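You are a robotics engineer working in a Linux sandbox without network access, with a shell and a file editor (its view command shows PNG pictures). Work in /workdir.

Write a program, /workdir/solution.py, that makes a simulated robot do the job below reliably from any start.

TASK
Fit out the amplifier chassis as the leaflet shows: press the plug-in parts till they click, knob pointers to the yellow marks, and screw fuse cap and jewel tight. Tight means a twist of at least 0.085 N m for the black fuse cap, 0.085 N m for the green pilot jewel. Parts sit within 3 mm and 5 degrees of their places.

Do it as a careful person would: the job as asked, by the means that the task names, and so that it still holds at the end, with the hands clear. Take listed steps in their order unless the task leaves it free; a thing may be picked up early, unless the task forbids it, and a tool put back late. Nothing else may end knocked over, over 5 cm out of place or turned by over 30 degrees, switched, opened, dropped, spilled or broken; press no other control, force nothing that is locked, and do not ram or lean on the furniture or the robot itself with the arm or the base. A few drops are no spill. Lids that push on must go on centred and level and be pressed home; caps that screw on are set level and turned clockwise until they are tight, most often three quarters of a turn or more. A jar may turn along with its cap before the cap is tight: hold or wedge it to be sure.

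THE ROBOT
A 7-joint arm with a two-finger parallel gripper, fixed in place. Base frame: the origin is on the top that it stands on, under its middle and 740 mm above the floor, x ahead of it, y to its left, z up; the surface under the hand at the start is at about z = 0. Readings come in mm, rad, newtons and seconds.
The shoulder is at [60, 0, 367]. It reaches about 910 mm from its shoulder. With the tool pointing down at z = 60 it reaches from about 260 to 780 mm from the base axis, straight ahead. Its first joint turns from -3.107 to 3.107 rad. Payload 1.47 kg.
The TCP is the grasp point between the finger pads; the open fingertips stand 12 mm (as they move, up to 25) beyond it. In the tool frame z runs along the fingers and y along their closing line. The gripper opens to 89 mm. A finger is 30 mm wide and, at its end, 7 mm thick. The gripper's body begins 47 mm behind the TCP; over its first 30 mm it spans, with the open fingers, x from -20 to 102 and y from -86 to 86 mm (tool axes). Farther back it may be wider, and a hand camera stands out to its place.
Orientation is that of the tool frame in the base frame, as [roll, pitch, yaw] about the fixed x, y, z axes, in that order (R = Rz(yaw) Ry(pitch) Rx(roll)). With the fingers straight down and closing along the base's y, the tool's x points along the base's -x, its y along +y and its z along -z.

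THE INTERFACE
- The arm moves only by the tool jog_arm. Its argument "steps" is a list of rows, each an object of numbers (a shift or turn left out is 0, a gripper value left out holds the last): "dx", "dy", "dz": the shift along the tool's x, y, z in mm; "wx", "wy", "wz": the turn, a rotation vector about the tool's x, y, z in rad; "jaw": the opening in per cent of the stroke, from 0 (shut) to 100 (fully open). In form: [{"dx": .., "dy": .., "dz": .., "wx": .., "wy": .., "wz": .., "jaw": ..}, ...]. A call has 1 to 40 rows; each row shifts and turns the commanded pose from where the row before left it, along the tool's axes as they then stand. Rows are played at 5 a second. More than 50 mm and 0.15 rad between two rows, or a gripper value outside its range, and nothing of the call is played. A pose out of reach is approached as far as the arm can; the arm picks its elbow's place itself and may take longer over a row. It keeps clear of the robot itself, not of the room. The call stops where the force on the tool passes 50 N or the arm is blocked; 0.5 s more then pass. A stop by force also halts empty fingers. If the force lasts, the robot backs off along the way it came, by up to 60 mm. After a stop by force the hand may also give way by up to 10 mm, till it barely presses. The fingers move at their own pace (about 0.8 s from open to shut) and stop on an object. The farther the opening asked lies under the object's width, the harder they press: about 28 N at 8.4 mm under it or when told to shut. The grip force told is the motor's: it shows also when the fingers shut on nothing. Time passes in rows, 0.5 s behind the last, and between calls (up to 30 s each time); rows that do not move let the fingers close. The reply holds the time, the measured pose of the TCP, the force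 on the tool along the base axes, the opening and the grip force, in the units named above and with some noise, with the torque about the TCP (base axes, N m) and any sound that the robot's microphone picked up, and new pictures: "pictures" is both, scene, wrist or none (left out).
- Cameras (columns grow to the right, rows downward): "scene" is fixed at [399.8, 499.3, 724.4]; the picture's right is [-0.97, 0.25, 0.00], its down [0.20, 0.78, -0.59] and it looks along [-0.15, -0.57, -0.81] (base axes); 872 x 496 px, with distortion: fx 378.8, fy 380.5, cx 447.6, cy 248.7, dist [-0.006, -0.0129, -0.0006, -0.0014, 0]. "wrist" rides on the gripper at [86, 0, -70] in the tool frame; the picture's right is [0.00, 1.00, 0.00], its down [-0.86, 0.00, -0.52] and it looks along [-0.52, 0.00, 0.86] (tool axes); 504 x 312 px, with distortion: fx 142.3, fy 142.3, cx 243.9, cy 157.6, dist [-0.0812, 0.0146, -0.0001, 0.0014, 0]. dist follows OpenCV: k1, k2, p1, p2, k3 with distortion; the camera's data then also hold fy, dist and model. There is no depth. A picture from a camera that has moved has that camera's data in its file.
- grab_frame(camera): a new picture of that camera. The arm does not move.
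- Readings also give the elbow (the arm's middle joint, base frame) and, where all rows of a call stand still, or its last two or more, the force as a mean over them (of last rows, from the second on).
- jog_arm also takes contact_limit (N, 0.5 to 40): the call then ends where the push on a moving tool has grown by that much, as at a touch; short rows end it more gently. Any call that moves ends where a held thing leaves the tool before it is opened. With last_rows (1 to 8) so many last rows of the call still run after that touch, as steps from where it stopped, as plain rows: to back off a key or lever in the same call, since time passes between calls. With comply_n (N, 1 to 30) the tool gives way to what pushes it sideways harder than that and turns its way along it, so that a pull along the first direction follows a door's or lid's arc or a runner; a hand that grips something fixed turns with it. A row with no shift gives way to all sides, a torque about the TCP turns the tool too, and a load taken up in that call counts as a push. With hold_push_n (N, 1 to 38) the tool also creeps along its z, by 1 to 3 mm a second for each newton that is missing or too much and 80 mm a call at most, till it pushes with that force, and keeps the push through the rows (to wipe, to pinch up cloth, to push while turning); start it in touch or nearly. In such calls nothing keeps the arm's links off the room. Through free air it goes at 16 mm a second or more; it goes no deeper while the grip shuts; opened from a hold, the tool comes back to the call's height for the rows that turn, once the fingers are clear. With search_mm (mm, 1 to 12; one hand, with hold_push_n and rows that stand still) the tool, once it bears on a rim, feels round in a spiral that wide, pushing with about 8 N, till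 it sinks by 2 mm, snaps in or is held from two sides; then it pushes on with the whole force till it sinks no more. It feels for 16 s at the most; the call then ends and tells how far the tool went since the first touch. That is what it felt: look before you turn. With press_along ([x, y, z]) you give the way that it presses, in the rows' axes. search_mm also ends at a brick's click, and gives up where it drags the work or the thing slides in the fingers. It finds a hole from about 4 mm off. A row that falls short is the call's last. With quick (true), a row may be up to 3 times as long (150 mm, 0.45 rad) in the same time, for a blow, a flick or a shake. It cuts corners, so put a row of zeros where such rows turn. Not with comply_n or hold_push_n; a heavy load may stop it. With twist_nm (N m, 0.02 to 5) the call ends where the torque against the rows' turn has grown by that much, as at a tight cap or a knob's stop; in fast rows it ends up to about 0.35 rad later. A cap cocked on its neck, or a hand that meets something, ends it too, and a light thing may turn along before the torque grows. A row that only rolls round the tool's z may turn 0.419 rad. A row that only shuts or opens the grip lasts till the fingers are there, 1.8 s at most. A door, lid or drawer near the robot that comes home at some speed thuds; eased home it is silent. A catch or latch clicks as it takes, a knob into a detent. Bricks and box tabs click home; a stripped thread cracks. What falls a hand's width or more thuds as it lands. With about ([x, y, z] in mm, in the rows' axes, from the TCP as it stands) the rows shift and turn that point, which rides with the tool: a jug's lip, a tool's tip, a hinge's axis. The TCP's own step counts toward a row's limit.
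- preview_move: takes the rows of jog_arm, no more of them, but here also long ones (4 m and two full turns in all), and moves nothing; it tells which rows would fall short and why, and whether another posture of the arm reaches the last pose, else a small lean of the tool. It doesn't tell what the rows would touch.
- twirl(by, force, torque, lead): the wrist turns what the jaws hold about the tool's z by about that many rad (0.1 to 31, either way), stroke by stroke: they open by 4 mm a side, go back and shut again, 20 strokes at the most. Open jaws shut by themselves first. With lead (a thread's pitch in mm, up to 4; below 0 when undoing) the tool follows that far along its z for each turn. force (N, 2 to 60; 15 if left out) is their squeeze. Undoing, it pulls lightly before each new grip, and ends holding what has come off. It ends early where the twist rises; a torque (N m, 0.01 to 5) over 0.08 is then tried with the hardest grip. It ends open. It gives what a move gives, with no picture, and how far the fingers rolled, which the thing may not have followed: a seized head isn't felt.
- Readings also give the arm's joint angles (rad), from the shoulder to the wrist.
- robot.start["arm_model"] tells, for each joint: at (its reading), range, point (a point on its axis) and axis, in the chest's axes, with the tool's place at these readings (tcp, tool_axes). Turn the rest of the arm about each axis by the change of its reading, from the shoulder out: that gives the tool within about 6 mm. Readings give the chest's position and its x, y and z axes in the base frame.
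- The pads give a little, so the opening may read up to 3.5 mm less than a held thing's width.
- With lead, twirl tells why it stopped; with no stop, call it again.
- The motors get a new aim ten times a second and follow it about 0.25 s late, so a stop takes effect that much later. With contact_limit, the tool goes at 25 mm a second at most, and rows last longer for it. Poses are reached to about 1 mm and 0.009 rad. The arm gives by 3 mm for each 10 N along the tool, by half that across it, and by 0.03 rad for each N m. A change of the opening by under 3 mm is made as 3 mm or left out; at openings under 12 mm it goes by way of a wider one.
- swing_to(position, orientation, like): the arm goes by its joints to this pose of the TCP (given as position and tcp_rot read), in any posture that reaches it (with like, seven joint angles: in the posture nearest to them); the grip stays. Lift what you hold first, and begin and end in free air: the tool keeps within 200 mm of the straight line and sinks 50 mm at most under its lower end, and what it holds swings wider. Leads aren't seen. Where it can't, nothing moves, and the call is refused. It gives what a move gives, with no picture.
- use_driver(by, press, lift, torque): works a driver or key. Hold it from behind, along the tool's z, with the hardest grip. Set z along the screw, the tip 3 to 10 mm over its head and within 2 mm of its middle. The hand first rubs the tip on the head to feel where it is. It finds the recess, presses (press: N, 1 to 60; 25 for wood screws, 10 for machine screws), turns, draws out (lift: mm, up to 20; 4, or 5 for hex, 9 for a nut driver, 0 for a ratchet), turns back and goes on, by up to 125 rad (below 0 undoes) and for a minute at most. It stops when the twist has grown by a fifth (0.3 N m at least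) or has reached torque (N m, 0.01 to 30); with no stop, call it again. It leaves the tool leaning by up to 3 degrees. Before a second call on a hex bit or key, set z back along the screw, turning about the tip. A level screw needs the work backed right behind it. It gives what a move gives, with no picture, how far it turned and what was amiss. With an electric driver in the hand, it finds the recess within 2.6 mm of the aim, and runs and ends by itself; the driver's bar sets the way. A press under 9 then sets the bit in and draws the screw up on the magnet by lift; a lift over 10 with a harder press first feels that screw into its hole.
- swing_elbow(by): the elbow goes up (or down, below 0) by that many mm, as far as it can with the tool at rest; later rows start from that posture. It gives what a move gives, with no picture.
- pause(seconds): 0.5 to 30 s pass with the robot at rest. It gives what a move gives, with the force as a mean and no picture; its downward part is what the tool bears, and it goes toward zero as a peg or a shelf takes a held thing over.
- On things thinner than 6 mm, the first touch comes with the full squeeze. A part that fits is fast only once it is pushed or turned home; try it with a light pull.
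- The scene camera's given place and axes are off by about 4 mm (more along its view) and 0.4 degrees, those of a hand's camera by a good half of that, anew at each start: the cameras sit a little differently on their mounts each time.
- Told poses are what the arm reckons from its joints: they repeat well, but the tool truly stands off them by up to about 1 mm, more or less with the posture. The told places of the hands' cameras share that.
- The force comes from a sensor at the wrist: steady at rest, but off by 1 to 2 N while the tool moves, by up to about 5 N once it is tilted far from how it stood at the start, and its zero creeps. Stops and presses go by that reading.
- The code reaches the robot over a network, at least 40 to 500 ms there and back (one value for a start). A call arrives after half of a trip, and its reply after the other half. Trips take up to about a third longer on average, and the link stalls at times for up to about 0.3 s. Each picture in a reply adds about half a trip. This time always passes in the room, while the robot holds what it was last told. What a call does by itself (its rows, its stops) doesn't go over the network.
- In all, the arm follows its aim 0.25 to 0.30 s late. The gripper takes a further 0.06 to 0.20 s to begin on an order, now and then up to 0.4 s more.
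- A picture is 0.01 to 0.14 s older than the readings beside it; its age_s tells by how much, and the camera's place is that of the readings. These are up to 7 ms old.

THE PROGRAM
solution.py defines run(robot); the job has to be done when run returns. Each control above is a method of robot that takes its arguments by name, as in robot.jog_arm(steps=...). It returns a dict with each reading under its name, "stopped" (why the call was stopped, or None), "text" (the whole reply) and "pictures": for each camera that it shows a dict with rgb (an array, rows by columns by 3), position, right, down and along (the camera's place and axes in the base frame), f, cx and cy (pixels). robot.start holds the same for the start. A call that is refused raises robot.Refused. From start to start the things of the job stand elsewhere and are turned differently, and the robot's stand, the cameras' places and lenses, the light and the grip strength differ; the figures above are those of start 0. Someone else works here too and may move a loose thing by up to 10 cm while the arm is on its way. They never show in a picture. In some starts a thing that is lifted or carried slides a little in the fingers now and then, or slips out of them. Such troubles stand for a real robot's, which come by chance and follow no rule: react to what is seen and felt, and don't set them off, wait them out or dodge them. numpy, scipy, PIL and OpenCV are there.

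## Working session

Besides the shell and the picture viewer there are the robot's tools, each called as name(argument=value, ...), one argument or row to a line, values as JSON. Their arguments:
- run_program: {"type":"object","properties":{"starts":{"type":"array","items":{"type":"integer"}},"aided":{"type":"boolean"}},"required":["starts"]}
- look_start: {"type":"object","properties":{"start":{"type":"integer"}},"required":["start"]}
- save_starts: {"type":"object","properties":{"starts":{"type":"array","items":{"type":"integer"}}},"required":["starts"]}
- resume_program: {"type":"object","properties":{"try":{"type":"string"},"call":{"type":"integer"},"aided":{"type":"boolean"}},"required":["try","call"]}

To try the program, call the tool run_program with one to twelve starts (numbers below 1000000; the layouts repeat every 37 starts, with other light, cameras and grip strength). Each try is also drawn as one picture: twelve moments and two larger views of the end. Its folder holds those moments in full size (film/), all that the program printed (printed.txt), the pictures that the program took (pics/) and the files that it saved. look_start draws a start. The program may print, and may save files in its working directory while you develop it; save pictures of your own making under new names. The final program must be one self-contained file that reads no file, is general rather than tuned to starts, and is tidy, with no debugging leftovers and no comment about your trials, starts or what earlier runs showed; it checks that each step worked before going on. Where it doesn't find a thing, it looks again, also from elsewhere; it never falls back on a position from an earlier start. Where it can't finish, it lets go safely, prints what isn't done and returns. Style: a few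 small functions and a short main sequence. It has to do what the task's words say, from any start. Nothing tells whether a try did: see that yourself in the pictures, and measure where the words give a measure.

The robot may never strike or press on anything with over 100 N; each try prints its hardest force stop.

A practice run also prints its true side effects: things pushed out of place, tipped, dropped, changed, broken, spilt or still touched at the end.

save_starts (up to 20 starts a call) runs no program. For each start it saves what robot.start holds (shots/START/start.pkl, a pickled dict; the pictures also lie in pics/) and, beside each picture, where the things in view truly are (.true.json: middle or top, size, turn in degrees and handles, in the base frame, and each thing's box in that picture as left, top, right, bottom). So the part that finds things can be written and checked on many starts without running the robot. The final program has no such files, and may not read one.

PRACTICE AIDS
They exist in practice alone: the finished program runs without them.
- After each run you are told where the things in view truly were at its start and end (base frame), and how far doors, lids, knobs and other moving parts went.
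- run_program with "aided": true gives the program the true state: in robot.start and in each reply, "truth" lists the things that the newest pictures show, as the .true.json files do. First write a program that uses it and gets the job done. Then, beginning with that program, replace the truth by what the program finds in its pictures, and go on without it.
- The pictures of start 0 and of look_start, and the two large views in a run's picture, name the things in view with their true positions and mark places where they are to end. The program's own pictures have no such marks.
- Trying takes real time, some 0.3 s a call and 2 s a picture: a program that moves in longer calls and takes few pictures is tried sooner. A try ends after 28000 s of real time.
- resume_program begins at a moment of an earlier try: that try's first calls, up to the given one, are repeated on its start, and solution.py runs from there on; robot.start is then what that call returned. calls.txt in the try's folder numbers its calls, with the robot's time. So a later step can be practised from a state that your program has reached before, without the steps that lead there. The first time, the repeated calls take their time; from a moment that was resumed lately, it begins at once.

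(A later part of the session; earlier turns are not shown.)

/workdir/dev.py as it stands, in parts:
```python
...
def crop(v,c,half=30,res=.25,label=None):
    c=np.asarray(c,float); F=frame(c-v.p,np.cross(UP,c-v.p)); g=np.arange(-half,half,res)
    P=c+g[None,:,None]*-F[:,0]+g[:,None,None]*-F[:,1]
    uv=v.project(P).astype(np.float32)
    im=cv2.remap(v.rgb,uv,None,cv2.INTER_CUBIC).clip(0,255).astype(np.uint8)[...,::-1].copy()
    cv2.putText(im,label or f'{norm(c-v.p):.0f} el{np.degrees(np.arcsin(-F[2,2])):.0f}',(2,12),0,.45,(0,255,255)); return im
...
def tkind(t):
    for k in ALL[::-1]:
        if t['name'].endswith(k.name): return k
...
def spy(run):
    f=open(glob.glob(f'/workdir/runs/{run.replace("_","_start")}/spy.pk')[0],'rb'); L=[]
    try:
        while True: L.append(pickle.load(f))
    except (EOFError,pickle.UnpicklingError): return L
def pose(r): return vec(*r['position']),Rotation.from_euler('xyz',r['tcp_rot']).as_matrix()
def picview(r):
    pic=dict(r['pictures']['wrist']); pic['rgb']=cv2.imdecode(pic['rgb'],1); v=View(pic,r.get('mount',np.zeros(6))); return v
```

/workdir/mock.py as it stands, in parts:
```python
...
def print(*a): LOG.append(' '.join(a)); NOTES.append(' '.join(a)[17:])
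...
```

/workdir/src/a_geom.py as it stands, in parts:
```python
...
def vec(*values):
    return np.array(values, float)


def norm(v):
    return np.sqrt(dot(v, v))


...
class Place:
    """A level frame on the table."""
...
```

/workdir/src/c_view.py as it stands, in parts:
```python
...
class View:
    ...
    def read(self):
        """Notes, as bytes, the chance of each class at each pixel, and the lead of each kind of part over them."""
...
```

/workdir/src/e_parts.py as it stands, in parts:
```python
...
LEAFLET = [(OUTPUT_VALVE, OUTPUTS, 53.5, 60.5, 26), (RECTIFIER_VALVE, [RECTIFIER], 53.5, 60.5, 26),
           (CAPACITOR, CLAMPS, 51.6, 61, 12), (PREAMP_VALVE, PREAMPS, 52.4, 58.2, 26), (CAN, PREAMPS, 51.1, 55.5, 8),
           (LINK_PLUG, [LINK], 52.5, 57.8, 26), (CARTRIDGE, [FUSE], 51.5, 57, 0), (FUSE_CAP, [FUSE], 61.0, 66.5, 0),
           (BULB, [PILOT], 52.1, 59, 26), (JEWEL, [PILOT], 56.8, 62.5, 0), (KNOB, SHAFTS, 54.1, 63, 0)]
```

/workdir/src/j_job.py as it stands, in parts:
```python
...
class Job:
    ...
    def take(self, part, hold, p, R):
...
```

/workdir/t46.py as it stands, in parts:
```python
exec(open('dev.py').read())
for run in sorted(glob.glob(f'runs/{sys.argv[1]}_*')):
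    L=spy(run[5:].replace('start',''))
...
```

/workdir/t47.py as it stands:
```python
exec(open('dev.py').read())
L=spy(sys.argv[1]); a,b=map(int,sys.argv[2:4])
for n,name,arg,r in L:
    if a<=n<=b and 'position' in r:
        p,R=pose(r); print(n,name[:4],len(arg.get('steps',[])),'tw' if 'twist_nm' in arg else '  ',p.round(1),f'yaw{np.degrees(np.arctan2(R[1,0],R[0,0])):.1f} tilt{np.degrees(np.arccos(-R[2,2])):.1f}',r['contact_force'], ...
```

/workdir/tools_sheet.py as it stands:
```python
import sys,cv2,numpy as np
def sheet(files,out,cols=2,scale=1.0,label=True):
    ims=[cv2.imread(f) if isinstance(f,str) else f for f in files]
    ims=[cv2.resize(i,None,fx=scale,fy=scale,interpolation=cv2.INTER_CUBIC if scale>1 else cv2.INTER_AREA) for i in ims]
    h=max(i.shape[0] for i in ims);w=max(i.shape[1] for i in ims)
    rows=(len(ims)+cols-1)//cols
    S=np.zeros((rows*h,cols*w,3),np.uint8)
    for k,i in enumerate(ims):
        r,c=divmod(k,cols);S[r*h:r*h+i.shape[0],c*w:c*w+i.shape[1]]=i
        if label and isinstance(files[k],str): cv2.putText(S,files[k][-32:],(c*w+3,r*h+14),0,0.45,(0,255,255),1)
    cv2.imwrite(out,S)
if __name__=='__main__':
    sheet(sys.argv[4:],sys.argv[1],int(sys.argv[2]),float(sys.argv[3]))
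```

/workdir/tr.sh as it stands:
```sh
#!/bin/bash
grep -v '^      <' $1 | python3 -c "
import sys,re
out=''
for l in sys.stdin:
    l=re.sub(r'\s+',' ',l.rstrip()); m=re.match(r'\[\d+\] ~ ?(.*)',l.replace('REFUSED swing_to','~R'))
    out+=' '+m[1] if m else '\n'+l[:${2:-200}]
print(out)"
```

```bash
cd /workdir; export OMP_NUM_THREADS=1 OPENBLAS_NUM_THREADS=1; python3 t47.py 035_140 870 918; ./tr.sh runs/035_start135/trace.txt 420 | grep -A7 "fit \[preamp valve (-45" | tail -3 | sed 's/.*insert/insert/'
```

```text
870 jog_ 15    [206.5  87.5  88.5] yaw150.4 tilt0.8 [0.0, -0.3, -0.2] [0.01, 0.01, 0.02] 36.4 0.1 [ 1.65  0.34 -1.47  2.95 -1.99 -0.39 -0.43] 
871 jog_ 2    [206.4  84.4  90. ] yaw149.8 tilt0.2 [0.1, -0.2, 0.0] [0.01, 0.02, 0.02] 36.4 0.0 [ 1.7   0.35 -1.52  2.95 -2.   -0.38 -0.4 ] 
872 jog_ 1    [206.1  83.6  89.7] yaw149.9 tilt0.1 [-1.3, -2.6, 0.9] [0.02, 0.03, 0.01] 24.8 27.5 [ 1.7   0.35 -1.52  2.95 -2.01 -0.39 -0.4 ] 
873 jog_ 25 tw [207.   84.2  89.9] yaw108.7 tilt0.1 [-0.3, -0.8, 0.7] [0.04, -0.01, -0.06] 24.8 27.9 [ 1.74  0.52 -1.55  2.98 -1.82 -0.53  0.16] stopped in row 10: the torque 
874 jog_ 1    [207.   84.2  89.9] yaw108.7 tilt0.1 [0.1, -0.4, 0.2] [0.04, 0.01, 0.02] 36.8 0.1 [ 1.74  0.52 -1.56  2.99 -1.82 -0.53  0.16] 
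875 jog_ 6    [206.6  83.8  89.7] yaw150.1 tilt0.1 [0.1, -0.3, 0.0] [0.02, 0.03, 0.02] 36.8 0.1 [ 1.68  0.35 -1.51  2.95 -2.01 -0.38 -0.4 ] 
876 jog_ 2    [206.9  83.9  89.7] yaw150.0 tilt0.1 [0.3, -0.3, -0.2] [0.02, 0.06, 0.03] 36.8 0.1 [ 1.68  0.35 -1.51  2.95 -2.01 -0.39 -0.4 ] 
877 jog_ 1    [206.4  83.8  89.5] yaw150.0 tilt0.5 [-2.0, -4.1, 1.3] [-0.06, 0.06, 0.0] 24.8 27.6 [ 1.7   0.36 -1.52  2.95 -2.01 -0.39 -0.39] 
878 jog_ 3    [206.5  83.8  89.5] yaw148.7 tilt0.3 [-1.7, -3.0, 0.7] [0.13, 0.05, 0.07] 24.8 27.8 [ 1.69  0.36 -1.51  2.95 -2.   -0.39 -0.38] 
879 jog_ 3    [206.5  83.8  89.5] yaw147.7 tilt0.2 [-1.7, -3.5, 1.4] [0.1, 0.0, 0.1] 24.8 28.1 [ 1.69  0.36 -1.52  2.95 -2.   -0.39 -0.37] 
880 jog_ 3    [206.5  83.7  89.5] yaw146.6 tilt0.1 [-2.1, -3.3, 0.9] [0.06, 0.01, 0.09] 24.8 27.5 [ 1.69  0.36 -1.52  2.95 -1.99 -0.4  -0.36] 
881 jog_ 3    [206.5  83.7  89.5] yaw145.3 tilt0.1 [-2.0, -2.8, 0.5] [0.11, 0.01, 0.09] 24.8 28.3 [ 1.69  0.36 -1.52  2.96 -1.98 -0.4  -0.35] 
882 jog_ 3    [206.5  83.7  89.5] yaw144.4 tilt0.0 [-2.1, -2.8, 0.8] [0.12, 0.0, 0.08] 24.8 28.2 [ 1.69  0.37 -1.52  2.96 -1.98 -0.4  -0.34] 
883 jog_ 3    [206.6  83.7  89.5] yaw143.0 tilt0.0 [-2.3, -2.6, 1.2] [0.08, 0.0, 0.11] 24.8 28.1 [ 1.7   0.37 -1.53  2.96 -1.97 -0.4  -0.32] 
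884 jog_ 3    [206.6  83.7  89.5] yaw142.1 tilt0.1 [-2.2, -3.0, 1.1] [0.08, 0.0, 0.11] 24.8 28.1 [ 1.7   0.37 -1.53  2.96 -1.97 -0.4  -0.31] 
885 jog_ 3    [206.6  83.7  89.5] yaw140.7 tilt0.1 [-2.0, -3.0, 1.0] [0.06, -0.01, 0.14] 24.8 28.1 [ 1.7   0.38 -1.53  2.96 -1.96 -0.41 -0.3 ] 
886 jog_ 3    [206.6  83.7  89.5] yaw139.9 tilt0.1 [-2.0, -3.0, 1.1] [0.05, 0.0, 0.12] 24.8 28.1 [ 1.7   0.38 -1.53  2.96 -1.96 -0.41 -0.28] 
887 jog_ 3    [206.6  83.8  89.5] yaw138.4 tilt0.1 [-1.8, -3.1, 0.8] [0.03, -0.04, 0.15] 24.8 27.6 [ 1.71  0.39 -1.54  2.96 -1.95 -0.42 -0.26] 
888 jog_ 3    [206.7  83.8  89.5] yaw137.7 tilt0.1 [-1.6, -3.1, 0.9] [0.04, 0.01, 0.15] 24.8 27.6 [ 1.71  0.39 -1.54  2.97 -1.94 -0.42 -0.26] 
889 jog_ 3    [206.7  83.8  89.5] yaw136.2 tilt0.1 [-1.9, -3.0, 1.2] [0.08, 0.0, 0.15] 24.8 27.3 [ 1.71  0.4  -1.54  2.97 -1.94 -0.42 -0.24] 
890 jog_ 3    [206.8  83.8  89.4] yaw135.2 tilt0.1 [-2.1, -2.6, 1.3] [0.07, 0.03, 0.15] 24.8 28.0 [ 1.71  0.4  -1.54  2.97 -1.93 -0.43 -0.22] 
891 jog_ 3    [206.8  83.8  89.4] yaw134.0 tilt0.1 [-1.9, -2.5, 0.9] [0.05, 0.01, 0.16] 24.8 27.4 [ 1.71  0.41 -1.54  2.97 -1.92 -0.44 -0.2 ] 
892 jog_ 3    [206.8  83.9  89.4] yaw132.7 tilt0.4 [-1.7, -3.1, 1.1] [0.06, 0.0, 0.15] 24.8 27.8 [ 1.72  0.42 -1.54  2.97 -1.92 -0.44 -0.18] 
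893 jog_ 3    [206.8  83.9  89.4] yaw131.8 tilt0.4 [-1.4, -3.3, 0.6] [0.05, 0.0, 0.14] 24.8 28.1 [ 1.72  0.42 -1.54  2.97 -1.92 -0.45 -0.17] 
894 jog_ 3    [206.9  83.9  89.4] yaw130.5 tilt0.4 [-1.5, -3.2, 0.8] [0.1, 0.02, 0.15] 24.8 28.2 [ 1.72  0.43 -1.54  2.97 -1.91 -0.45 -0.15] 
895 jog_ 3    [206.8  84.1  89.4] yaw129.7 tilt0.6 [-0.7, -4.3, 1.2] [0.03, 0.01, 0.13] 24.8 27.5 [ 1.74  0.44 -1.54  2.97 -1.91 -0.46 -0.13] 
896 jog_ 3    [206.9  84.   89.4] yaw128.2 tilt0.5 [-1.7, -3.1, 1.1] [0.01, 0.02, 0.13] 24.8 28.2 [ 1.73  0.45 -1.54  2.97 -1.9  -0.46 -0.11] 
897 jog_ 3    [206.8  84.2  89.4] yaw127.2 tilt0.6 [-0.8, -4.9, 1.5] [0.01, 0.0, 0.08] 24.8 28.1 [ 1.74  0.45 -1.54  2.97 -1.9  -0.47 -0.09] 
898 jog_ 3    [206.9  84.   89.4] yaw125.6 tilt0.2 [-1.5, -2.9, 0.6] [0.05, 0.01, 0.09] 24.4 27.6 [ 1.72  0.45 -1.54  2.97 -1.89 -0.47 -0.09] 
899 jog_ 3    [206.8  84.2  89.4] yaw124.8 tilt0.2 [-1.7, -3.0, 0.7] [0.04, 0.03, 0.08] 24.4 27.9 [ 1.72  0.45 -1.54  2.97 -1.88 -0.48 -0.08] 
900 jog_ 3    [206.8  84.3  89.4] yaw123.4 tilt0.3 [-1.6, -2.6, 1.1] [0.01, 0.03, 0.08] 24.4 27.9 [ 1.72  0.46 -1.54  2.97 -1.88 -0.48 -0.05] 
901 jog_ 3    [206.9  84.3  89.3] yaw122.4 tilt0.3 [-1.8, -2.4, 1.1] [0.04, 0.03, 0.07] 24.4 28.3 [ 1.72  0.47 -1.54  2.97 -1.88 -0.49 -0.04] 
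902 jog_ 3    [207.   84.   89.3] yaw121.3 tilt0.4 [-1.8, -2.7, 1.1] [0.05, 0.06, 0.04] 24.0 28.3 [ 1.72  0.48 -1.53  2.97 -1.87 -0.5  -0.02] 
903 jog_ 3    [206.9  84.1  89.3] yaw120.0 tilt0.3 [-1.2, -2.9, 0.0] [0.02, 0.06, 0.03] 24.0 28.1 [ 1.72  0.48 -1.54  2.97 -1.87 -0.5  -0.  ] 
904 jog_ 3    [206.9  84.3  89.3] yaw118.9 tilt0.4 [-1.4, -3.0, 0.1] [0.02, 0.05, 0.0] 24.0 28.0 [ 1.72  0.48 -1.54  2.97 -1.87 -0.5   0.02] 
905 jog_ 3    [206.8  84.5  89.3] yaw117.5 tilt0.2 [-1.3, -3.4, 1.6] [-0.06, 0.13, -0.08] 23.6 28.6 [ 1.73  0.48 -1.54  2.98 -1.86 -0.5   0.03] 
906 jog_ 1    [207.3  85.1  89.4] yaw117.5 tilt0.2 [0.3, -0.3, 0.3] [0.02, 0.05, 0.02] 36.8 0.1 [ 1.73  0.49 -1.54  2.97 -1.86 -0.51  0.04] 
907 jog_ 5    [206.8  84.9  89.2] yaw150.0 tilt0.1 [0.2, -0.6, 0.1] [0.06, 0.04, 0.02] 36.8 0.0 [ 1.68  0.35 -1.5   2.95 -2.02 -0.38 -0.39] 
908 jog_ 2    [206.9  83.4  90.6] yaw149.9 tilt0.1 [0.0, -0.3, 0.3] [0.02, 0.01, 0.02] 36.8 0.0 [ 1.69  0.35 -1.52  2.94 -2.02 -0.39 -0.38] 
909 jog_ 1    [206.6  83.1  90.5] yaw150.4 tilt0.1 [-0.7, -1.8, 0.6] [0.01, 0.04, 0.06] 24.0 28.0 [ 1.69  0.35 -1.51  2.94 -2.03 -0.39 -0.39] 
910 jog_ 25 tw [206.6  83.2  90.5] yaw149.7 tilt0.1 [-0.3, -1.2, 0.4] [0.02, 0.07, 0.0] 24.0 27.6 [ 1.69  0.35 -1.51  2.94 -2.02 -0.39 -0.38] stopped in row 2: the torque g
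911 jog_ 1    [206.6  83.2  90.4] yaw149.7 tilt0.1 [0.3, -0.2, 0.3] [0.01, 0.06, 0.01] 36.8 0.0 [ 1.69  0.35 -1.51  2.94 -2.02 -0.39 -0.38] 
912 jog_ 2    [207.4  83.8  90.4] yaw149.7 tilt0.1 [0.2, -0.5, 0.2] [0.05, 0.04, 0.01] 36.8 0.0 [ 1.68  0.35 -1.51  2.94 -2.02 -0.39 -0.38] 
913 jog_ 1    [206.8  83.2  89.1] yaw149.7 tilt0.3 [-1.0, -2.7, 0.8] [-0.01, 0.05, 0.04] 24.0 28.0 [ 1.67  0.35 -1.49  2.94 -2.02 -0.39 -0.39] 
914 jog_ 3    [206.7  83.3  89.1] yaw149.4 tilt0.3 [-0.8, -3.1, 0.1] [0.08, -0.03, 0.32] 24.0 28.0 [ 1.68  0.35 -1.5   2.94 -2.02 -0.39 -0.38] 
915 jog_ 3    [206.6  83.4  89.1] yaw148.5 tilt0.3 [-0.4, -3.1, 0.2] [0.0, 0.03, 0.39] 24.0 28.0 [ 1.68  0.36 -1.5   2.95 -2.01 -0.39 -0.36] 
916 jog_ 1    [207.1  84.3  90. ] yaw147.4 tilt0.3 [0.2, -0.2, 0.3] [0.01, 0.04, 0.02] 37.2 0.2 [ 1.7   0.37 -1.51  2.94 -2.01 -0.4  -0.34] 
917 jog_ 8    [206.8  84.8 131.7] yaw147.4 tilt0.3 [0.3, -0.4, 0.2] [0.05, 0.04, 0.01] 37.2 0.1 [ 2.05  0.56 -1.86  2.91 -2.17 -0.65 -0.15] 
918 jog_ 5    [225.5  93.2 234.7] yaw147.4 tilt0.3 [0.3, -0.4, 0.1] [0.04, 0.05, 0.01] 37.2 0.1 [ 2.17  0.86 -2.15  2.73 -2.37 -1.12 -0.02] 
insert sh0.2 T6.4 search 3 [-1. -0.4 -0.1] stopped in row 7: the force on the tool passed its limit at 50 N (the SIDE1 -1.6/8(d2.1) -3.3/11(d2.7) snap -6.7/8(d2.3)
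[348] fit [screening can (-155, -2)]
[397] survey [263.209, 128.014, 4.653] [0.92, 0.93, 0.42] 12
```

```bash
cd /workdir; for d in runs/035_start1{36,37,38,39,41,42,43,44,45,47}; do ./tr.sh $d/trace.txt 120 | grep " screw " | sed -E 's/.* screw sh[0-9.]+ //; s/ F[0-9]+ STOP tighten/ |/g; s/ F[0-9]+/./g' | cut -c1-260; done
```

```text
stroke-2.00 tilt0......... | 10 8 7 8 12 10 8 11 9 10 15 11 14 T0.4
stroke-2.00 tilt0......... | 9 8 10 6 11 8 9 13 10 14 T0.6
stroke-2.00 tilt7......... | 7 6 8 8 8 6 8 9 8 8 11 6 12 12 9 13 9 13 14 15 T-0.1
stroke-2.00 tilt0......... | 8 9 10 9 9 13 12 14 T0.5
stroke-2.00 tilt7. | -0 1 2 2 1 -2 2 3 1 -1.. | -1 -3 -1 -2 -2 -3 -2 -2 -3 -2.... | 2 5 6 5 2 6 5 9 11 11 8 13 13 9 12 14 16 T-0.2
stroke-2.00 tilt0......... | 5 6 5 7 9 8 10 8 10 11 11 9 7 4 6 4 3 4 1 -2 -6 | 14 13 14 T0.6
stroke-2.00 tilt0......... | 9 3 9 9 3 7 13 3 12 11 15 T0.0
stroke-2.00 tilt0......... | 5 8 8 8 10 11 11 12 10 15 13 T0.5
stroke-0.70 tilt0.......................... | 4 1 -1 4 5 7 2 7 5 5 7 4 1 2 7 13 9 3 7 6 10 14 10 15 T0.1
stroke-2.00 tilt0......... | 7 8 9 12 12 12 13 12 12 13 10 16 T0.5
stroke-2.00 tilt0......... | 7 2 2 8 7 7 9 7 8 5 7 8 10 8 14 12 11 10 11 12 10 12 11 8 12 7 8 3 5 8 8 9 9 14 8 6 11 2 8 9 | 14 15 20 T0.2
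stroke-2.00 tilt0......... | 8 8 9 9 11 12 13 14 T0.3
stroke-2.00 tilt0......... | 10 10 11 12 13 14 T0.4
stroke-2.00 tilt0......... | 3 3 5 7 8 9 11 9 9 9 7 12 13 0 12 13 11 12 14 15 T0.6
stroke-2.00 tilt7........... | 8 6 8 7 9 13 14 13 T0.1
stroke-2.00 tilt0......... | 12 11 12 13 11 15 T0.7
stroke-2.00 tilt7......... | 8 7 8 7 10 11 5 13 12 15 T0.1
stroke-2.00 tilt0......... | 1 3 3 5 4 5 5 6 8 6 6 5 4 2 -2 -1 -6 | 7 9 11 12 12 13 14 T0.5
stroke-2.00 tilt0......... | 8 7 8 9 3 1 3 10 5 11 9 9 9 11 11 11 9 13 11 10 14 17 T0.1
stroke-2.00 tilt0......... | 5 6 8 6 5 6 9 11 8 8 12 12 13 13 T0.4
```

```bash
cd /workdir; export OMP_NUM_THREADS=1 OPENBLAS_NUM_THREADS=1; cat > t48.py <<'E'
exec(open('dev.py').read())
for run in sorted(glob.glob(f'runs/035_*')):
    L=[x for x in spy(run[5:].replace('start','')) if 'position' in x[3] and x[1]!='start']
    tare=[];rel=[]
    for i,(n,name,a,r) in enumerate(L):
        if a.get('twist_nm')==0.07: tare.append((L[i-2][3]['clock'],L[i-2][3]['ft_torque'][2])); rel.append(L[i+1][3]['ft_torque'][2])
    t=np.array(tare); 
    sm=np.array([x[3]['ft_torque'][2] for x in L if len(x[2].get('steps',[]))==3 and abs(abs(x[2]['steps'][0].get('wz',0))-.02)<.004])
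    print(run[-3:],f'sd tare {np.diff(t[:,1]).std()/1.414:.3f} small steps {1.48*np.median(np.abs(np.diff(sm)))/1.414:.3f} {np.diff(sm).std()/1.414:.3f}',(100*t[:22,1]).round().astype(int),(100*np.array(rel[:10])).round().astype(int), 'grip',max(x[3]['grasp_force'] for x in L))
print(L[500][3])
E
python3 t48.py
```

```text
135 sd tare 0.009 small steps 0.010 0.017 [3 2 2 1 3 4 4 4 3 5 4 5 4 4 4 7 5 6 6 6 5 7] [4 4 3 3 3 4 2 6 5 7] grip 28.8
136 sd tare 0.009 small steps 0.031 0.021 [-2 -3 -4 -3 -3 -3 -2 -2 -5 -3 -3 -3 -3 -3 -3 -5 -3 -3 -4 -2] [-3 -4 -3 -3 -4 -3 -3 -3 -3 -3] grip 28.7
137 sd tare 0.004 small steps 0.016 0.023 [1 0 1 1 1 0 0 0 1 1 0 0 0 0 1 1 1 0 0 0] [2 1 2 2 2 1 2 2 2 2] grip 29.0
138 sd tare 0.008 small steps 0.021 0.026 [-5 -4 -5 -4 -3 -5 -5 -4 -4 -5 -3 -5 -4 -5 -4 -5 -5 -5 -5 -6 -4] [-3 -3 -3 -2 -3 -3 -4 -3 -5 -6] grip 28.7
139 sd tare 0.005 small steps 0.031 0.036 [ 1  1  1  1  1  1  1  0  0  0  1  1  0  0  0 -1  0 -1  0 -1] [ 1  1  1  1  1  1  1  0 -1  1] grip 28.8
140 sd tare 0.004 small steps 0.010 0.039 [1 2 1 1 1 1 1 0 0 1 2 2 2 2 3 2 2 2 2 2 2] [1 1 1 1 0 1 0 0 1 1] grip 28.9
141 sd tare 0.009 small steps 0.031 0.030 [1 2 1 2 4 3 3 3 1 1 2 1 2 2 1 1 1 1 2 2 2 2] [2 3 2 2 2 3 2 2 2 2] grip 28.7
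142 sd tare 0.003 small steps 0.021 0.025 [-1 -1 -1 -1 -1 -1 -1 -1 -1 -1 -2 -1 -1 -1 -1 -2 -1 -1 -1 -1 -1] [-1 -1 -1 -1 -1 -1 -1 -1 -1  0] grip 28.7
143 sd tare 0.007 small steps 0.010 0.033 [ 1  0  0  0  0 -2 -1  0  0  0 -2 -1 -2 -2 -1 -2 -1 -2 -1 -1] [ 0  1 -1 -1 -2 -1 -1 -1 -1 -1] grip 28.7
144 sd tare 0.008 small steps 0.010 0.014 [ 1  1 -1  1  1  1  0 -1  0  0  0  0  1  1  2  0  2  1  1  0  1  1] [ 0  1  1  1 -1  1 -1  0  0 -1] grip 28.8
145 sd tare 0.006 small steps 0.010 0.026 [-1 -1 -1 -1  0 -1 -1 -1 -1 -1  1  1  1  2  0  0  1  1  1  1  0] [0 2 1 1 1 0 0 0 1 0] grip 28.7
147 sd tare 0.004 small steps 0.021 0.028 [1 1 1 2 1 1 1 1 1 1 1 1 1 1 2 2 1 1 1 2] [1 1 1 1 1 1 1 1 2 1] grip 29.1
{'stopped': None, 'clock': 1283.3, 'position': [235.1, -72.9, 234.1], 'tcp_rot': [3.14, -0.002, -2.616], 'contact_force': [0.1, 0.1, 0.5], 'ft_torque': [-0.01, 0.01, 0.01], 'opening': 0.0, 'grasp_force': 22.4, 'joint angles': [1.337, 0.763, -2.176, 2.714, -2.433, -1.052, -1.925], 'elbow': [144.0, 166.1, 600.1], "joints allow a turn about the tool's z of": [5.585, -1.92], 'chest position': [0.1, 0.0, 366.9], 'chest axes': [[1.0, 0.0, 0.0], [0.0, 1.0, 0.0], [0.0, 0.0, 1.0]], 'truth': [{'name': 'amplifier chassis', 'centre': [307.0, 77.0, 51.0], 'size': [380.0, 200.0, 102.0], 'yaw': -95.0, 'tilt': 0, 'foot_top_z': [0.0, 102.0]}, {'name': 'blue filter capacitor', 'centre': [300.0, 55.0, 83.0], 'size': [30.0, 30.0, 62.0], 'yaw': 88.0, 'tilt': 0, 'foot_top_z': [52.0, 114.0]}, {'name': 'blue filter capacitor', 'centre': [294.0, -9.0, 83.0], 'size': [30.0, 30.0, 62.0], 'yaw': -9.0, 'tilt': 0, 'foot_top_z': [52.0, 114.0]}, {'name': 'white cartridge fuse', 'centre': [222.0, -68.0, 68.0], 'size': [6.0, 6.0, 32.0], 'yaw': -46.0, 'tilt': 0, 'foot_top_z': [52.0, 84.0]}, {'name': 'black-based output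 valve', 'centre': [377.0, 139.0, 100.0], 'size': [32.0, 32.0, 93.0], 'yaw': -10.0, 'tilt': 0, 'foot_top_z': [53.0, 146.0]}, {'name': 'black-based output valve', 'centre': [371.0, 74.0, 100.0], 'size': [32.0, 32.0, 93.0], 'yaw': -40.0, 'tilt': 0, 'foot_top_z': [53.0, 146.0]}, {'name': 'brown-based rectifier valve', 'centre': [365.0, 8.0, 103.0], 'size': [38.0, 38.0, 99.0], 'yaw': 85.0, 'tilt': 0, 'foot_top_z': [53.0, 152.0]}, {'name': 'preamp valve', 'centre': [309.0, 121.0, 83.0], 'size': [21.0, 21.0, 59.0], 'yaw': -110.0, 'tilt': 3, 'foot_top_z': [53.0, 113.0]}, {'name': 'screening can', 'centre': [313.0, 177.0, 84.0], 'size': [29.0, 29.0, 64.0], 'yaw': 81.0, 'tilt': 0, 'foot_top_z': [52.0, 116.0]}, {'name': 'preamp valve', 'centre': [317.0, 232.0, 83.0], 'size': [21.0, 21.0, 59.0], 'yaw': -56.0, 'tilt': 1, 'foot_top_z': [53.0, 112.0]}, {'name': 'screening can', 'centre': [317.0, 232.0, 84.0], 'size': [29.0, 29.0, 64.0], 'yaw': -72.0, 'tilt': 0, 'foot_top_z': [52.0, 116.0]}, {'name': 'preamp valve', 'centre': [313.0, 177.0, 83.0], 'size': [21.0, 21.0, 59.0], 'yaw': -71.0, 'tilt': 0, 'foot_top_z': [53.0, 112.0]}, {'name': 'screening can', 'centre': [308.0, 122.0, 84.0], 'size': [29.0, 29.0, 64.0], 'yaw': 109.0, 'tilt': 0, 'foot_top_z': [52.0, 116.0]}, {'name': 'cream pointer knob', 'centre': [257.0, 447.0, 28.0], 'size': [28.0, 28.0, 19.0], 'yaw': -55.0, 'tilt': 0, 'foot_top_z': [18.0, 37.0]}, {'name': 'cream pointer knob', 'centre': [257.0, 333.0, 28.0], 'size': [28.0, 28.0, 19.0], 'yaw': -110.0, 'tilt': 0, 'foot_top_z': [18.0, 37.0]}, {'name': 'cream pointer knob', 'centre': [127.0, 398.0, 10.0], 'size': [28.0, 28.0, 19.0], 'yaw': -144.0, 'tilt': 0, 'foot_top_z': [0.0, 19.0]}], 'pictures': {}, 'wall': 1443.874785900116}
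```

```bash
cd /workdir; export OMP_NUM_THREADS=1 OPENBLAS_NUM_THREADS=1; cat > t49.py <<'E'
exec(open('dev.py').read())
seats=[(k,s,h) for k,ss,h,*_ in LEAFLET for s in ss]
for run in sorted(glob.glob(f'runs/{sys.argv[1]}_*')):
    L=spy(run[5:].replace('start','')); last={}; ch=None
    for n,name,a,r in L:
        T=r.get('truth',[])
        for t in T:
            if 'chassis' in t['name']: ch=Place(*t['centre'][:2],np.radians(t['yaw']))
        if r.get('belief') and r['belief'][2] is not None: cb=Place(*r['belief'][2])
        for t in T:
            k=tkind(t)
            if not k or 'cb' not in dir(): continue
            x=cb.take(vec(*t['centre']))
            for i,(kk,s,h) in enumerate(seats):
                if kk is k and norm(x[:2]-s)<8 and x[2]>55: last[i]=(x-vec(*s,h+k.length/2),t['tilt'],t['yaw']-np.degrees(cb.pose[2]),n)
    print(run[-3:],' '.join(f'{seats[i][0].name[:3]}{norm(last[i][0][:2]):.0f}/{last[i][0][2]:+.0f}/t{last[i][1]}' if i in last else f'{seats[i][0].name[:3]}?' for i in range(20)))
E
python3 t49.py 035; python3 t49.py 034
```

```text
135 out2/+0/t0 out2/+0/t0 rec2/+0/t0 cap1/+0/t0 cap2/+0/t0 pre1/+1/t0 pre1/+1/t0 pre1/+1/t0 scr1/+1/t0 scr1/+1/t0 scr1/+1/t0 lin? fus2/+0/t0 fus? pil? jew? kno0/+1/t0 kno1/+1/t0 kno0/+1/t0 kno0/+1/t0
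136 out1/+0/t0 out0/+0/t0 rec0/+0/t0 cap0/+0/t0 cap0/+0/t0 pre1/+1/t0 pre0/+1/t0 pre1/+1/t1 scr1/+1/t0 scr0/+1/t0 scr1/+1/t0 lin? fus1/+0/t0 fus? pil? jew? kno2/+1/t0 kno1/+1/t0 kno2/+1/t0 kno?
137 out1/+0/t0 out0/+0/t0 rec0/+0/t0 cap1/+0/t0 cap1/+0/t0 pre1/+1/t0 pre1/+1/t0 pre1/+1/t0 scr1/+1/t0 scr1/+1/t0 scr1/+1/t0 lin? fus1/+0/t0 fus? pil? jew? kno? kno2/+1/t0 kno2/+1/t0 kno1/+1/t0
138 out1/+0/t0 out1/+0/t0 rec1/+0/t0 cap1/+0/t0 cap1/+0/t0 pre1/+1/t0 pre1/+2/t0 pre1/+1/t1 scr1/+1/t0 scr1/+1/t0 scr1/+1/t0 lin? fus2/+0/t0 fus? pil? jew? kno1/+1/t0 kno1/+1/t0 kno1/+1/t0 kno?
139 out1/+0/t0 out1/+0/t0 rec1/+0/t0 cap1/+0/t0 cap1/+0/t0 pre1/+1/t0 pre1/+1/t0 pre1/+1/t0 scr1/+1/t0 scr1/+1/t0 scr1/+1/t0 lin? fus2/+0/t0 fus? pil? jew? kno2/+1/t0 kno2/+1/t0 kno2/+1/t0 kno2/+1/t0
140 out2/+0/t0 out2/+0/t0 rec2/+0/t0 cap2/+0/t0 cap2/+0/t0 pre2/+1/t0 pre1/+1/t1 pre2/+2/t0 scr2/+1/t0 scr2/+1/t0 scr2/+1/t0 lin? fus3/+0/t0 fus? pil? jew? kno1/+1/t0 kno2/+1/t0 kno1/+1/t0 kno2/+1/t0
141 out1/+0/t0 out1/+0/t0 rec1/+0/t0 cap1/+0/t0 cap0/+0/t0 pre1/+1/t0 pre1/+1/t0 pre2/+1/t2 scr1/+1/t0 scr2/+1/t0 scr1/+1/t0 lin1/+2/t2 fus1/+0/t0 fus? pil? jew? kno2/+1/t0 kno2/+1/t0 kno2/+1/t0 kno1/+1/t0
142 out1/+0/t0 out1/+0/t0 rec1/+0/t0 cap1/+0/t0 cap1/+0/t0 pre1/+1/t0 pre1/+1/t0 pre1/+1/t0 scr1/+1/t0 scr1/+1/t0 scr1/+1/t0 lin? fus2/+0/t0 fus? pil? jew? kno2/+1/t0 kno? kno2/+1/t0 kno2/+1/t0
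143 out1/+0/t0 out1/+0/t0 rec1/+0/t0 cap1/+0/t0 cap1/+0/t0 pre1/+1/t0 pre0/+1/t0 pre1/+1/t1 scr1/+1/t0 scr0/+1/t0 scr0/+1/t0 lin? fus1/+0/t0 fus? pil? jew? kno1/+1/t0 kno1/+1/t0 kno1/+1/t0 kno2/+1/t0
144 out1/+0/t0 out1/+0/t0 rec1/+0/t0 cap1/+0/t0 cap0/+0/t0 pre1/+1/t0 pre1/+1/t1 pre1/+1/t1 scr1/+1/t0 scr1/+1/t0 scr1/+1/t0 lin? fus2/+0/t0 fus? pil? jew? kno1/+1/t0 kno2/+1/t0 kno2/+1/t0 kno?
145 out1/+0/t0 out1/+0/t0 rec1/+0/t0 cap1/+0/t0 cap0/+0/t0 pre1/+1/t0 pre1/+1/t0 pre1/+1/t0 scr1/+1/t0 scr1/+1/t0 scr1/+1/t0 lin? fus1/+0/t0 fus? pil? jew? kno? kno2/+1/t0 kno2/+1/t0 kno2/+1/t0
147 out1/+0/t0 out1/+0/t0 rec1/+0/t0 cap1/+0/t0 cap1/+0/t0 pre1/+1/t0 pre1/+1/t0 pre1/+1/t1 scr1/+1/t0 scr1/+1/t0 scr1/+1/t0 lin? fus1/+0/t0 fus? pil? jew? kno0/+1/t0 kno0/+1/t0 kno1/+1/t0 kno?
t86 out1/+0/t0 out1/+0/t0 rec1/+0/t0 cap0/+0/t0 cap1/+0/t180 pre2/+1/t0 pre1/+1/t0 pre1/+1/t0 scr2/+1/t0 scr1/+1/t0 scr1/+1/t0 lin? fus0/+0/t0 fus? pil? jew? kno3/+1/t0 kno? kno2/+1/t0 kno2/+1/t0
t87 out1/+0/t0 out1/+0/t0 rec1/+0/t0 cap1/+0/t0 cap1/+0/t0 pre0/+1/t0 pre0/+1/t0 pre0/+1/t0 scr0/+1/t0 scr0/+1/t0 scr0/+1/t0 lin? fus2/+0/t0 fus? pil? jew? kno1/+1/t0 kno2/+1/t0 kno? kno1/+1/t0
t88 out1/+0/t0 out1/+0/t0 rec1/+0/t0 cap1/+0/t0 cap1/+0/t0 pre2/+1/t0 pre1/+1/t0 pre1/+1/t1 scr1/+1/t0 scr1/+1/t0 scr1/+1/t0 lin? fus1/+0/t0 fus? pil? jew? kno3/+1/t0 kno3/+1/t0 kno2/+1/t0 kno2/+1/t0
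t89 out2/+0/t0 out2/+0/t0 rec2/+0/t0 cap2/+0/t0 cap2/+0/t0 pre1/+1/t1 pre1/+1/t0 pre2/+1/t0 scr1/+1/t0 scr1/+1/t0 scr2/+1/t0 lin? fus3/+0/t0 fus? pil? jew? kno0/+1/t0 kno0/+1/t0 kno1/+1/t0 kno?
t90 out0/+0/t0 out0/+0/t0 rec0/+0/t0 cap0/+0/t0 cap0/+0/t0 pre1/+1/t0 pre1/+1/t0 pre0/+1/t0 scr1/+1/t0 scr1/+1/t0 scr0/+1/t0 lin? fus1/+0/t0 fus? pil? jew? kno1/+1/t0 kno1/+1/t0 kno1/+1/t0 kno1/+12/t0
t91 out1/+0/t0 out1/+0/t0 rec1/+0/t0 cap1/+0/t0 cap0/+0/t0 pre1/+1/t0 pre1/+1/t0 pre1/+1/t0 scr1/+1/t0 scr1/+1/t0 scr1/+1/t0 lin? fus1/+0/t0 fus? pil? jew? kno1/+1/t0 kno1/+1/t0 kno1/+1/t0 kno1/+1/t0
t92 out1/+0/t0 out1/+0/t0 rec1/+0/t0 cap1/+0/t0 cap1/+0/t0 pre1/+1/t0 pre1/+1/t0 pre1/+1/t0 scr0/+1/t0 scr1/+1/t0 scr1/+1/t0 lin? fus1/+0/t0 fus? pil? jew? kno1/+1/t0 kno1/+1/t0 kno2/+1/t0 kno2/+1/t0
t93 out1/+0/t0 out1/+0/t0 rec1/+0/t0 cap1/+0/t0 cap1/+0/t0 pre1/+1/t0 pre1/+1/t0 pre1/+1/t0 scr1/+1/t0 scr1/+1/t0 scr1/+1/t0 lin? fus1/+0/t0 fus? pil? jew? kno1/+1/t0 kno2/+1/t0 kno1/+1/t0 kno2/+1/t0
t94 out1/+0/t0 out1/+0/t0 rec1/+0/t0 cap0/+0/t0 cap1/+0/t0 pre1/+1/t0 pre0/+1/t0 pre1/+1/t0 scr1/+1/t0 scr1/+1/t0 scr1/+1/t0 lin? fus0/+0/t0 fus? pil? jew? kno2/+1/t0 kno2/+1/t0 kno? kno2/+1/t0
t95 out1/+0/t0 out1/+0/t0 rec1/+0/t0 cap0/+0/t0 cap2/+0/t0 pre1/+1/t0 pre2/+1/t1 pre2/+1/t3 scr1/+1/t0 scr2/+1/t0 scr1/+1/t0 lin1/+1/t1 fus1/+0/t0 fus? pil? jew? kno2/+1/t0 kno3/+1/t0 kno2/+1/t0 kno2/+1/t0
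t96 out2/+0/t0 out2/+0/t0 rec1/+0/t0 cap2/+0/t0 cap2/+0/t0 pre2/+1/t0 pre1/+1/t1 pre1/+1/t1 scr2/+1/t0 scr1/+1/t0 scr1/+1/t0 lin? fus2/+0/t0 fus? pil? jew? kno1/+1/t0 kno0/+1/t0 kno0/+1/t0 kno1/+1/t0
t97 out1/+0/t0 out0/+0/t0 rec0/+0/t0 cap0/+0/t0 cap1/+0/t0 pre1/+1/t0 pre1/+2/t1 pre1/+1/t0 scr1/+1/t0 scr1/+1/t0 scr1/+1/t0 lin? fus2/+0/t0 fus? pil? jew? kno2/+1/t0 kno2/+1/t0 kno2/+1/t0 kno2/+1/t0
```

```bash
cd /workdir; export OMP_NUM_THREADS=1 OPENBLAS_NUM_THREADS=1; grep -E "capacitor" runs/034_start86/trace.txt | cut -c1-200; cat > t50.py <<'E'
exec(open('dev.py').read())
L=spy('034_86'); last=None
for n,name,a,r in L[:330]:
    T=[(t['centre'],t['tilt'],t['yaw']) for t in r.get('truth',[]) if 'capacitor' in t['name']]
    if T!=last and T: print(n,T); last=T
E
python3 t50.py | cut -c1-200 | head -40; ls runs/034_start86 runs/034_start86/film
```

```text
      <capacitor [ 310.2 -266.7   15. ] [-0.05, 1.0, 0.0] s0.69 v0.6> 
      <capacitor [331.9 -95.4  49. ] up s0.57 v2.7> 
[139] fit [capacitor (22, -4)]
[145] examine <capacitor [331.8 -95.8  49. ] up s0.75 v2.2>
[145] take <capacitor [331.8 -95.8  49. ] up s0.75 v2.2> (lean -0 w30.0 o42 s0.0 h38 r0.9) [331.8 -95.8  80.7] tilt0
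[177] fit [capacitor (87, -4)]
[184] examine <capacitor [ 310.7 -266.1   15. ] [-0.04, 1.0, 0.0] s0.66 v1.1>
[184] take <capacitor [ 310.7 -266.1   15. ] [-0.04, 1.0, 0.0] s0.66 v1.1> (lean 54 w30.0 o42 s-2.5 h26 r0.6) [ 310.4 -256.6   32.5] tilt36
[197] put <capacitor [ 323.6 -331.1   31. ] up s1.00 v0.0> (lean 54 w30.0 o42 s-2.5 h26 r0.6) [ 338.8 -322.4   40.5] tilt54
[211] examine <capacitor [ 321.6 -331.6   31. ] up s0.76 v2.1>
[211] take <capacitor [ 321.6 -331.6   31. ] up s0.76 v2.1> (lean -0 w30.0 o42 s0.0 h38 r0.9) [ 321.6 -331.6   62.7] tilt0
0 [([333.0, -95.0, 49.0], 0, 162.0), ([311.0, -267.0, 15.0], 90, 2.0)]
153 [([333.0, -96.0, 49.0], 0, 162.0), ([311.0, -267.0, 15.0], 90, 2.0)]
154 [([333.0, -96.0, 92.0], 0, 162.0), ([311.0, -267.0, 15.0], 90, 2.0)]
155 [([334.0, -95.0, 203.0], 0, 162.0), ([311.0, -267.0, 15.0], 90, 2.0)]
156 [([266.0, 147.0, 199.0], 0, -117.0), ([311.0, -267.0, 15.0], 90, 2.0)]
157 [([267.0, 145.0, 120.0], 0, -117.0), ([311.0, -267.0, 15.0], 90, 2.0)]
159 [([267.0, 147.0, 120.0], 0, -117.0), ([311.0, -267.0, 15.0], 90, 2.0)]
160 [([267.0, 147.0, 95.0], 0, -117.0), ([311.0, -267.0, 15.0], 90, 2.0)]
161 [([267.0, 146.0, 83.0], 0, -117.0), ([311.0, -267.0, 15.0], 90, 2.0)]
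163 [([268.0, 146.0, 83.0], 0, -118.0), ([311.0, -267.0, 15.0], 90, 2.0)]
164 [([268.0, 146.0, 83.0], 1, -118.0), ([311.0, -267.0, 15.0], 90, 2.0)]
165 [([267.0, 146.0, 83.0], 0, -118.0), ([311.0, -267.0, 15.0], 90, 2.0)]
172 [([267.0, 145.0, 83.0], 0, -118.0), ([311.0, -267.0, 15.0], 90, 2.0)]
195 [([267.0, 145.0, 83.0], 0, -118.0), ([310.0, -267.0, 15.0], 90, 2.0)]
196 [([267.0, 145.0, 83.0], 0, -118.0), ([309.0, -266.0, 56.0], 90, 2.0)]
197 [([267.0, 145.0, 83.0], 0, -118.0), ([310.0, -268.0, 218.0], 90, 2.0)]
198 [([267.0, 145.0, 83.0], 0, -118.0), ([283.0, -257.0, 169.0], 83, -21.0)]
199 [([267.0, 145.0, 83.0], 0, -118.0), ([419.0, -314.0, 197.0], 112, -155.0)]
200 [([267.0, 145.0, 83.0], 0, -118.0), ([324.0, -332.0, 225.0], 180, 93.0)]
201 [([267.0, 145.0, 83.0], 0, -118.0), ([323.0, -331.0, 72.0], 180, 92.0)]
202 [([267.0, 145.0, 83.0], 0, -118.0), ([323.0, -331.0, 31.0], 180, 92.0)]
203 [([267.0, 145.0, 83.0], 0, -118.0), ([323.0, -332.0, 31.0], 180, 92.0)]
218 [([267.0, 145.0, 83.0], 0, -118.0), ([323.0, -331.0, 31.0], 180, 92.0)]
219 [([267.0, 145.0, 83.0], 0, -118.0), ([323.0, -331.0, 71.0], 180, 92.0)]
220 [([267.0, 145.0, 83.0], 0, -118.0), ([321.0, -333.0, 203.0], 180, 92.0)]
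222 [([267.0, 145.0, 83.0], 0, -118.0), ([570.0, -206.0, 350.0], 133, 85.0)]
224 [([267.0, 145.0, 83.0], 0, -118.0), ([590.0, -148.0, 377.0], 124, 76.0)]
225 [([267.0, 145.0, 83.0], 0, -118.0), ([560.0, -84.0, 333.0], 129, 63.0)]
226 [([267.0, 145.0, 83.0], 0, -118.0), ([271.0, 79.0, 202.0], 180, 51.0)]
227 [([267.0, 145.0, 83.0], 0, -118.0), ([272.0, 79.0, 125.0], 180, 51.0)]
229 [([267.0, 145.0, 83.0], 0, -118.0), ([271.0, 80.0, 125.0], 179, 51.0)]
230 [([267.0, 145.0, 83.0], 0, -118.0), ([271.0, 80.0, 95.0], 180, 51.0)]
231 [([267.0, 145.0, 83.0], 0, -118.0), ([269.0, 80.0, 84.0], 177, 53.0)]
232 [([267.0, 145.0, 83.0], 0, -118.0), ([269.0, 80.0, 84.0], 178, 52.0)]
234 [([267.0, 145.0, 83.0], 0, -118.0), ([270.0, 80.0, 84.0], 178, 52.0)]
235 [([267.0, 145.0, 83.0], 0, -118.0), ([271.0, 80.0, 83.0], 180, 52.0)]
243 [([267.0, 145.0, 83.0], 0, -118.0), ([271.0, 80.0, 83.0], 180, 51.0)]
runs/034_start86:
calls.txt
film
film.png
pics
printed.txt
solution.py
spy.pk
trace.txt

runs/034_start86/film:
00_0s.png
01_51s.png
02_129s.png
03_219s.png
04_352s.png
05_572s.png
06_883s.png
07_1111s.png
08_1377s.png
09_1704s.png
10_2217s.png
11_2685s.png
```

```bash
cd /workdir; export OMP_NUM_THREADS=1 OPENBLAS_NUM_THREADS=1; cat > t51.py <<'E'
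exec(open('dev.py').read())
L=spy('034_86'); ims=[]
for a,b,c in (139,145,(332,-96,55)),(177,184,(310,-266,15)),(200,211,(322,-331,38)):
    for x in L:
        if a<=x[0]<=b and x[1]=='grab_frame': ims.append(crop(picview(x[3]),vec(*c),50,.25))
tile(ims,'v/a.png',3 if len(ims)!=6 else 3)
E
python3 t51.py; cat endnet.py | head -60
```

```text
import numpy as np,cv2,sys,pickle,time,glob
import net
f4=np.float32; S=24   # crop of S px over +-(radius+5); stored: 48 px over 1.5 times that
def build(starts):
    import dev; from dev import data,labs,norm,unit,frame,vec,KINDS,Part,heading,UP; rng=np.random.default_rng(0)
    for s in starts:
        R=[]; V,ch,T=data(s); P,d=labs(s); XY=np.load(f'data/{s}_xy.npy',mmap_mode='r')
        for vi,v in enumerate(V):
            L=XY[vi,...,3]
            fake=[]
            for p in P:
                for _ in range(rng.poisson((3 if p.axis[2]<.9 else .6) if p.kind.length<30 else .3)):
                    a=UP if rng.random()<.4 else heading(rng.uniform(0,7))+UP*rng.choice([0,.15,rng.normal()*.8]); a=unit(a)
                    if abs(a@p.axis)<.8: fake.append(Part(p.kind,p.middle+rng.normal(size=3)*1.5+(p.kind.length>30)*(rng.choice([-1,1])*a+p.axis*rng.choice([-1,1]))*rng.uniform(0,p.kind.length/2.5),a)); fake[-1].true='fake'
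            for i,p in enumerate(P+fake):
                k=p.kind
                if p.true=='unsure' or k.name=='fuse': continue
                for h,sg in((0,-1),(k.length,1)):
                    c=p.at(h); dist=norm(v.p-c); cs=unit(v.p-c)@p.axis*sg
                    if dist>300 or cs<-.3 or unit(c-v.p)@v.R[:,2]<.65: continue
                    pts=p.at(h-sg*vec(1,3,5)); px=np.int32(v.project(pts)+.5)
                    if (px<0).any() or (px>=v.size).any() or ((L[px[:,1],px[:,0]].astype(int)-5)//3!=KINDS.index(k)).any(): continue
                    F=frame(v.p-c,p.axis*sg); g=np.linspace(-1,1,48)*(k.radius+5)*1.5; X=p.at(h-3*sg)+g[None,:,None]*F[:,0]+g[:,None,None]*F[:,1]
                    if v.pick(v.clear,X[12:-12,12:-12]).min()<1: continue
                    R.append((s,i,KINDS.index(k),sg*(p.true!='fake'),cs,dist,p.axis[2],k.radius+5,cv2.remap(v.rgb,v.project(X).astype(f4),None,cv2.INTER_CUBIC)))
        pickle.dump(R,open(f'data/{s}_ends.pk','wb'))
def build_runs(runs):
    import dev; from dev import data,labs,norm,unit,frame,vec,KINDS,Part,heading,UP; rng=np.random.default_rng(0)
    import track,paint2
    for run in runs:
        R=[]; T=track.cached(run); s=int(run.split('_')[1]); XY=np.load(f'data/r{run}_xy.npy',mmap_mode='r'); F_={f['n']:f for f in T['frames']}
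        for vi,n in enumerate(np.load(f'data/r{run}_ns.npy')):
            v=track.lightview(F_[n],T); P=[p for p in F_[n]['parts'] if p.src!='fitted' and p.i not in paint2.BAD.get(run,[]) and not(p.src=='truth' and p.middle[2]>60 and run[:3]=='031')]
            L=XY[vi,...,3]
            fake=[]
            for p in P:
                for _ in range(rng.poisson((3 if p.axis[2]<.9 else .6) if p.kind.length<30 else .3)):
                    a=UP if rng.random()<.4 else heading(rng.uniform(0,7))+UP*rng.choice([0,.15,rng.normal()*.8]); a=unit(a)
                    if abs(a@p.axis)<.8: fake.append(Part(p.kind,p.middle+rng.normal(size=3)*1.5+(p.kind.length>30)*(rng.choice([-1,1])*a+p.axis*rng.choice([-1,1]))*rng.uniform(0,p.kind.length/2.5),a)); fake[-1].true='fake'
            for i,p in enumerate(P+fake):
                k=p.kind
                if p.true=='unsure' or k.name=='fuse': continue
                for h,sg in((0,-1),(k.length,1)):
                    c=p.at(h); dist=norm(v.p-c); cs=unit(v.p-c)@p.axis*sg
                    if dist>300 or cs<-.3 or unit(c-v.p)@v.R[:,2]<.65: continue
                    pts=p.at(h-sg*vec(1,3,5)); px=np.int32(v.project(pts)+.5)
                    if (px<0).any() or (px>=v.size).any() or ((L[px[:,1],px[:,0]].astype(int)-5)//3!=KINDS.index(k)).any(): continue
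                    F=frame(v.p-c,p.axis*sg); g=np.linspace(-1,1,48)*(k.radius+5)*1.5; X=p.at(h-3*sg)+g[None,:,None]*F[:,0]+g[:,None,None]*F[:,1]
                    if v.pick(v.clear,X[12:-12,12:-12]).min()<1: continue
                    R.append((s,getattr(p,'i',0),KINDS.index(k),sg*(p.true!='fake'),cs,dist,p.axis[2],k.radius+5,cv2.remap(v.rgb,v.project(X).astype(f4),None,cv2.INTER_CUBIC)))
        pickle.dump(R,open(f'data/r{run}_ends.pk','wb'))
def aug(r,rng,on=1):
    t=rng.normal()*(.1+(.6*max(r[4]-.7,0)/.3))*on; z=np.exp(rng.normal()*.05*on)*47/1.5/(S+1); A=z*np.array([[np.cos(t),-np.sin(t)],[np.sin(t),np.cos(t)]])*[1,rng.choice([-1,1])]
    o=23.5+rng.normal(size=2)*[2,1.2]*on*15.7/r[7]-A@[(S+1)/2]*2 if 0 else 23.5+rng.normal(size=2)*[2,1.2]*on*15.7/r[7]-A@np.full(2,(S+1)/2)
    im=cv2.warpAffine(r[8],np.c_[A,o],(S+2,S+2),flags=cv2.INTER_LINEAR|cv2.WARP_INVERSE_MAP,borderMode=cv2.BORDER_REPLICATE).astype(f4)
    if not on: return im[1:-1,1:-1]
    if rng.random()<.3: im=cv2.GaussianBlur(im,(0,0),rng.uniform(.4,.9))
    im=(im/128)**f4(np.exp(rng.normal()*.1))*f4(128*np.exp(rng.normal()*.25+rng.normal()*f4([.05,0,-.05])+rng.normal(size=3)*.015))
    return np.clip(im+rng.standard_normal(im.shape,f4)*f4(rng.uniform(0,2.5)),0,255)[1:-1,1:-1]
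def dw(x,k,keep=None):
```

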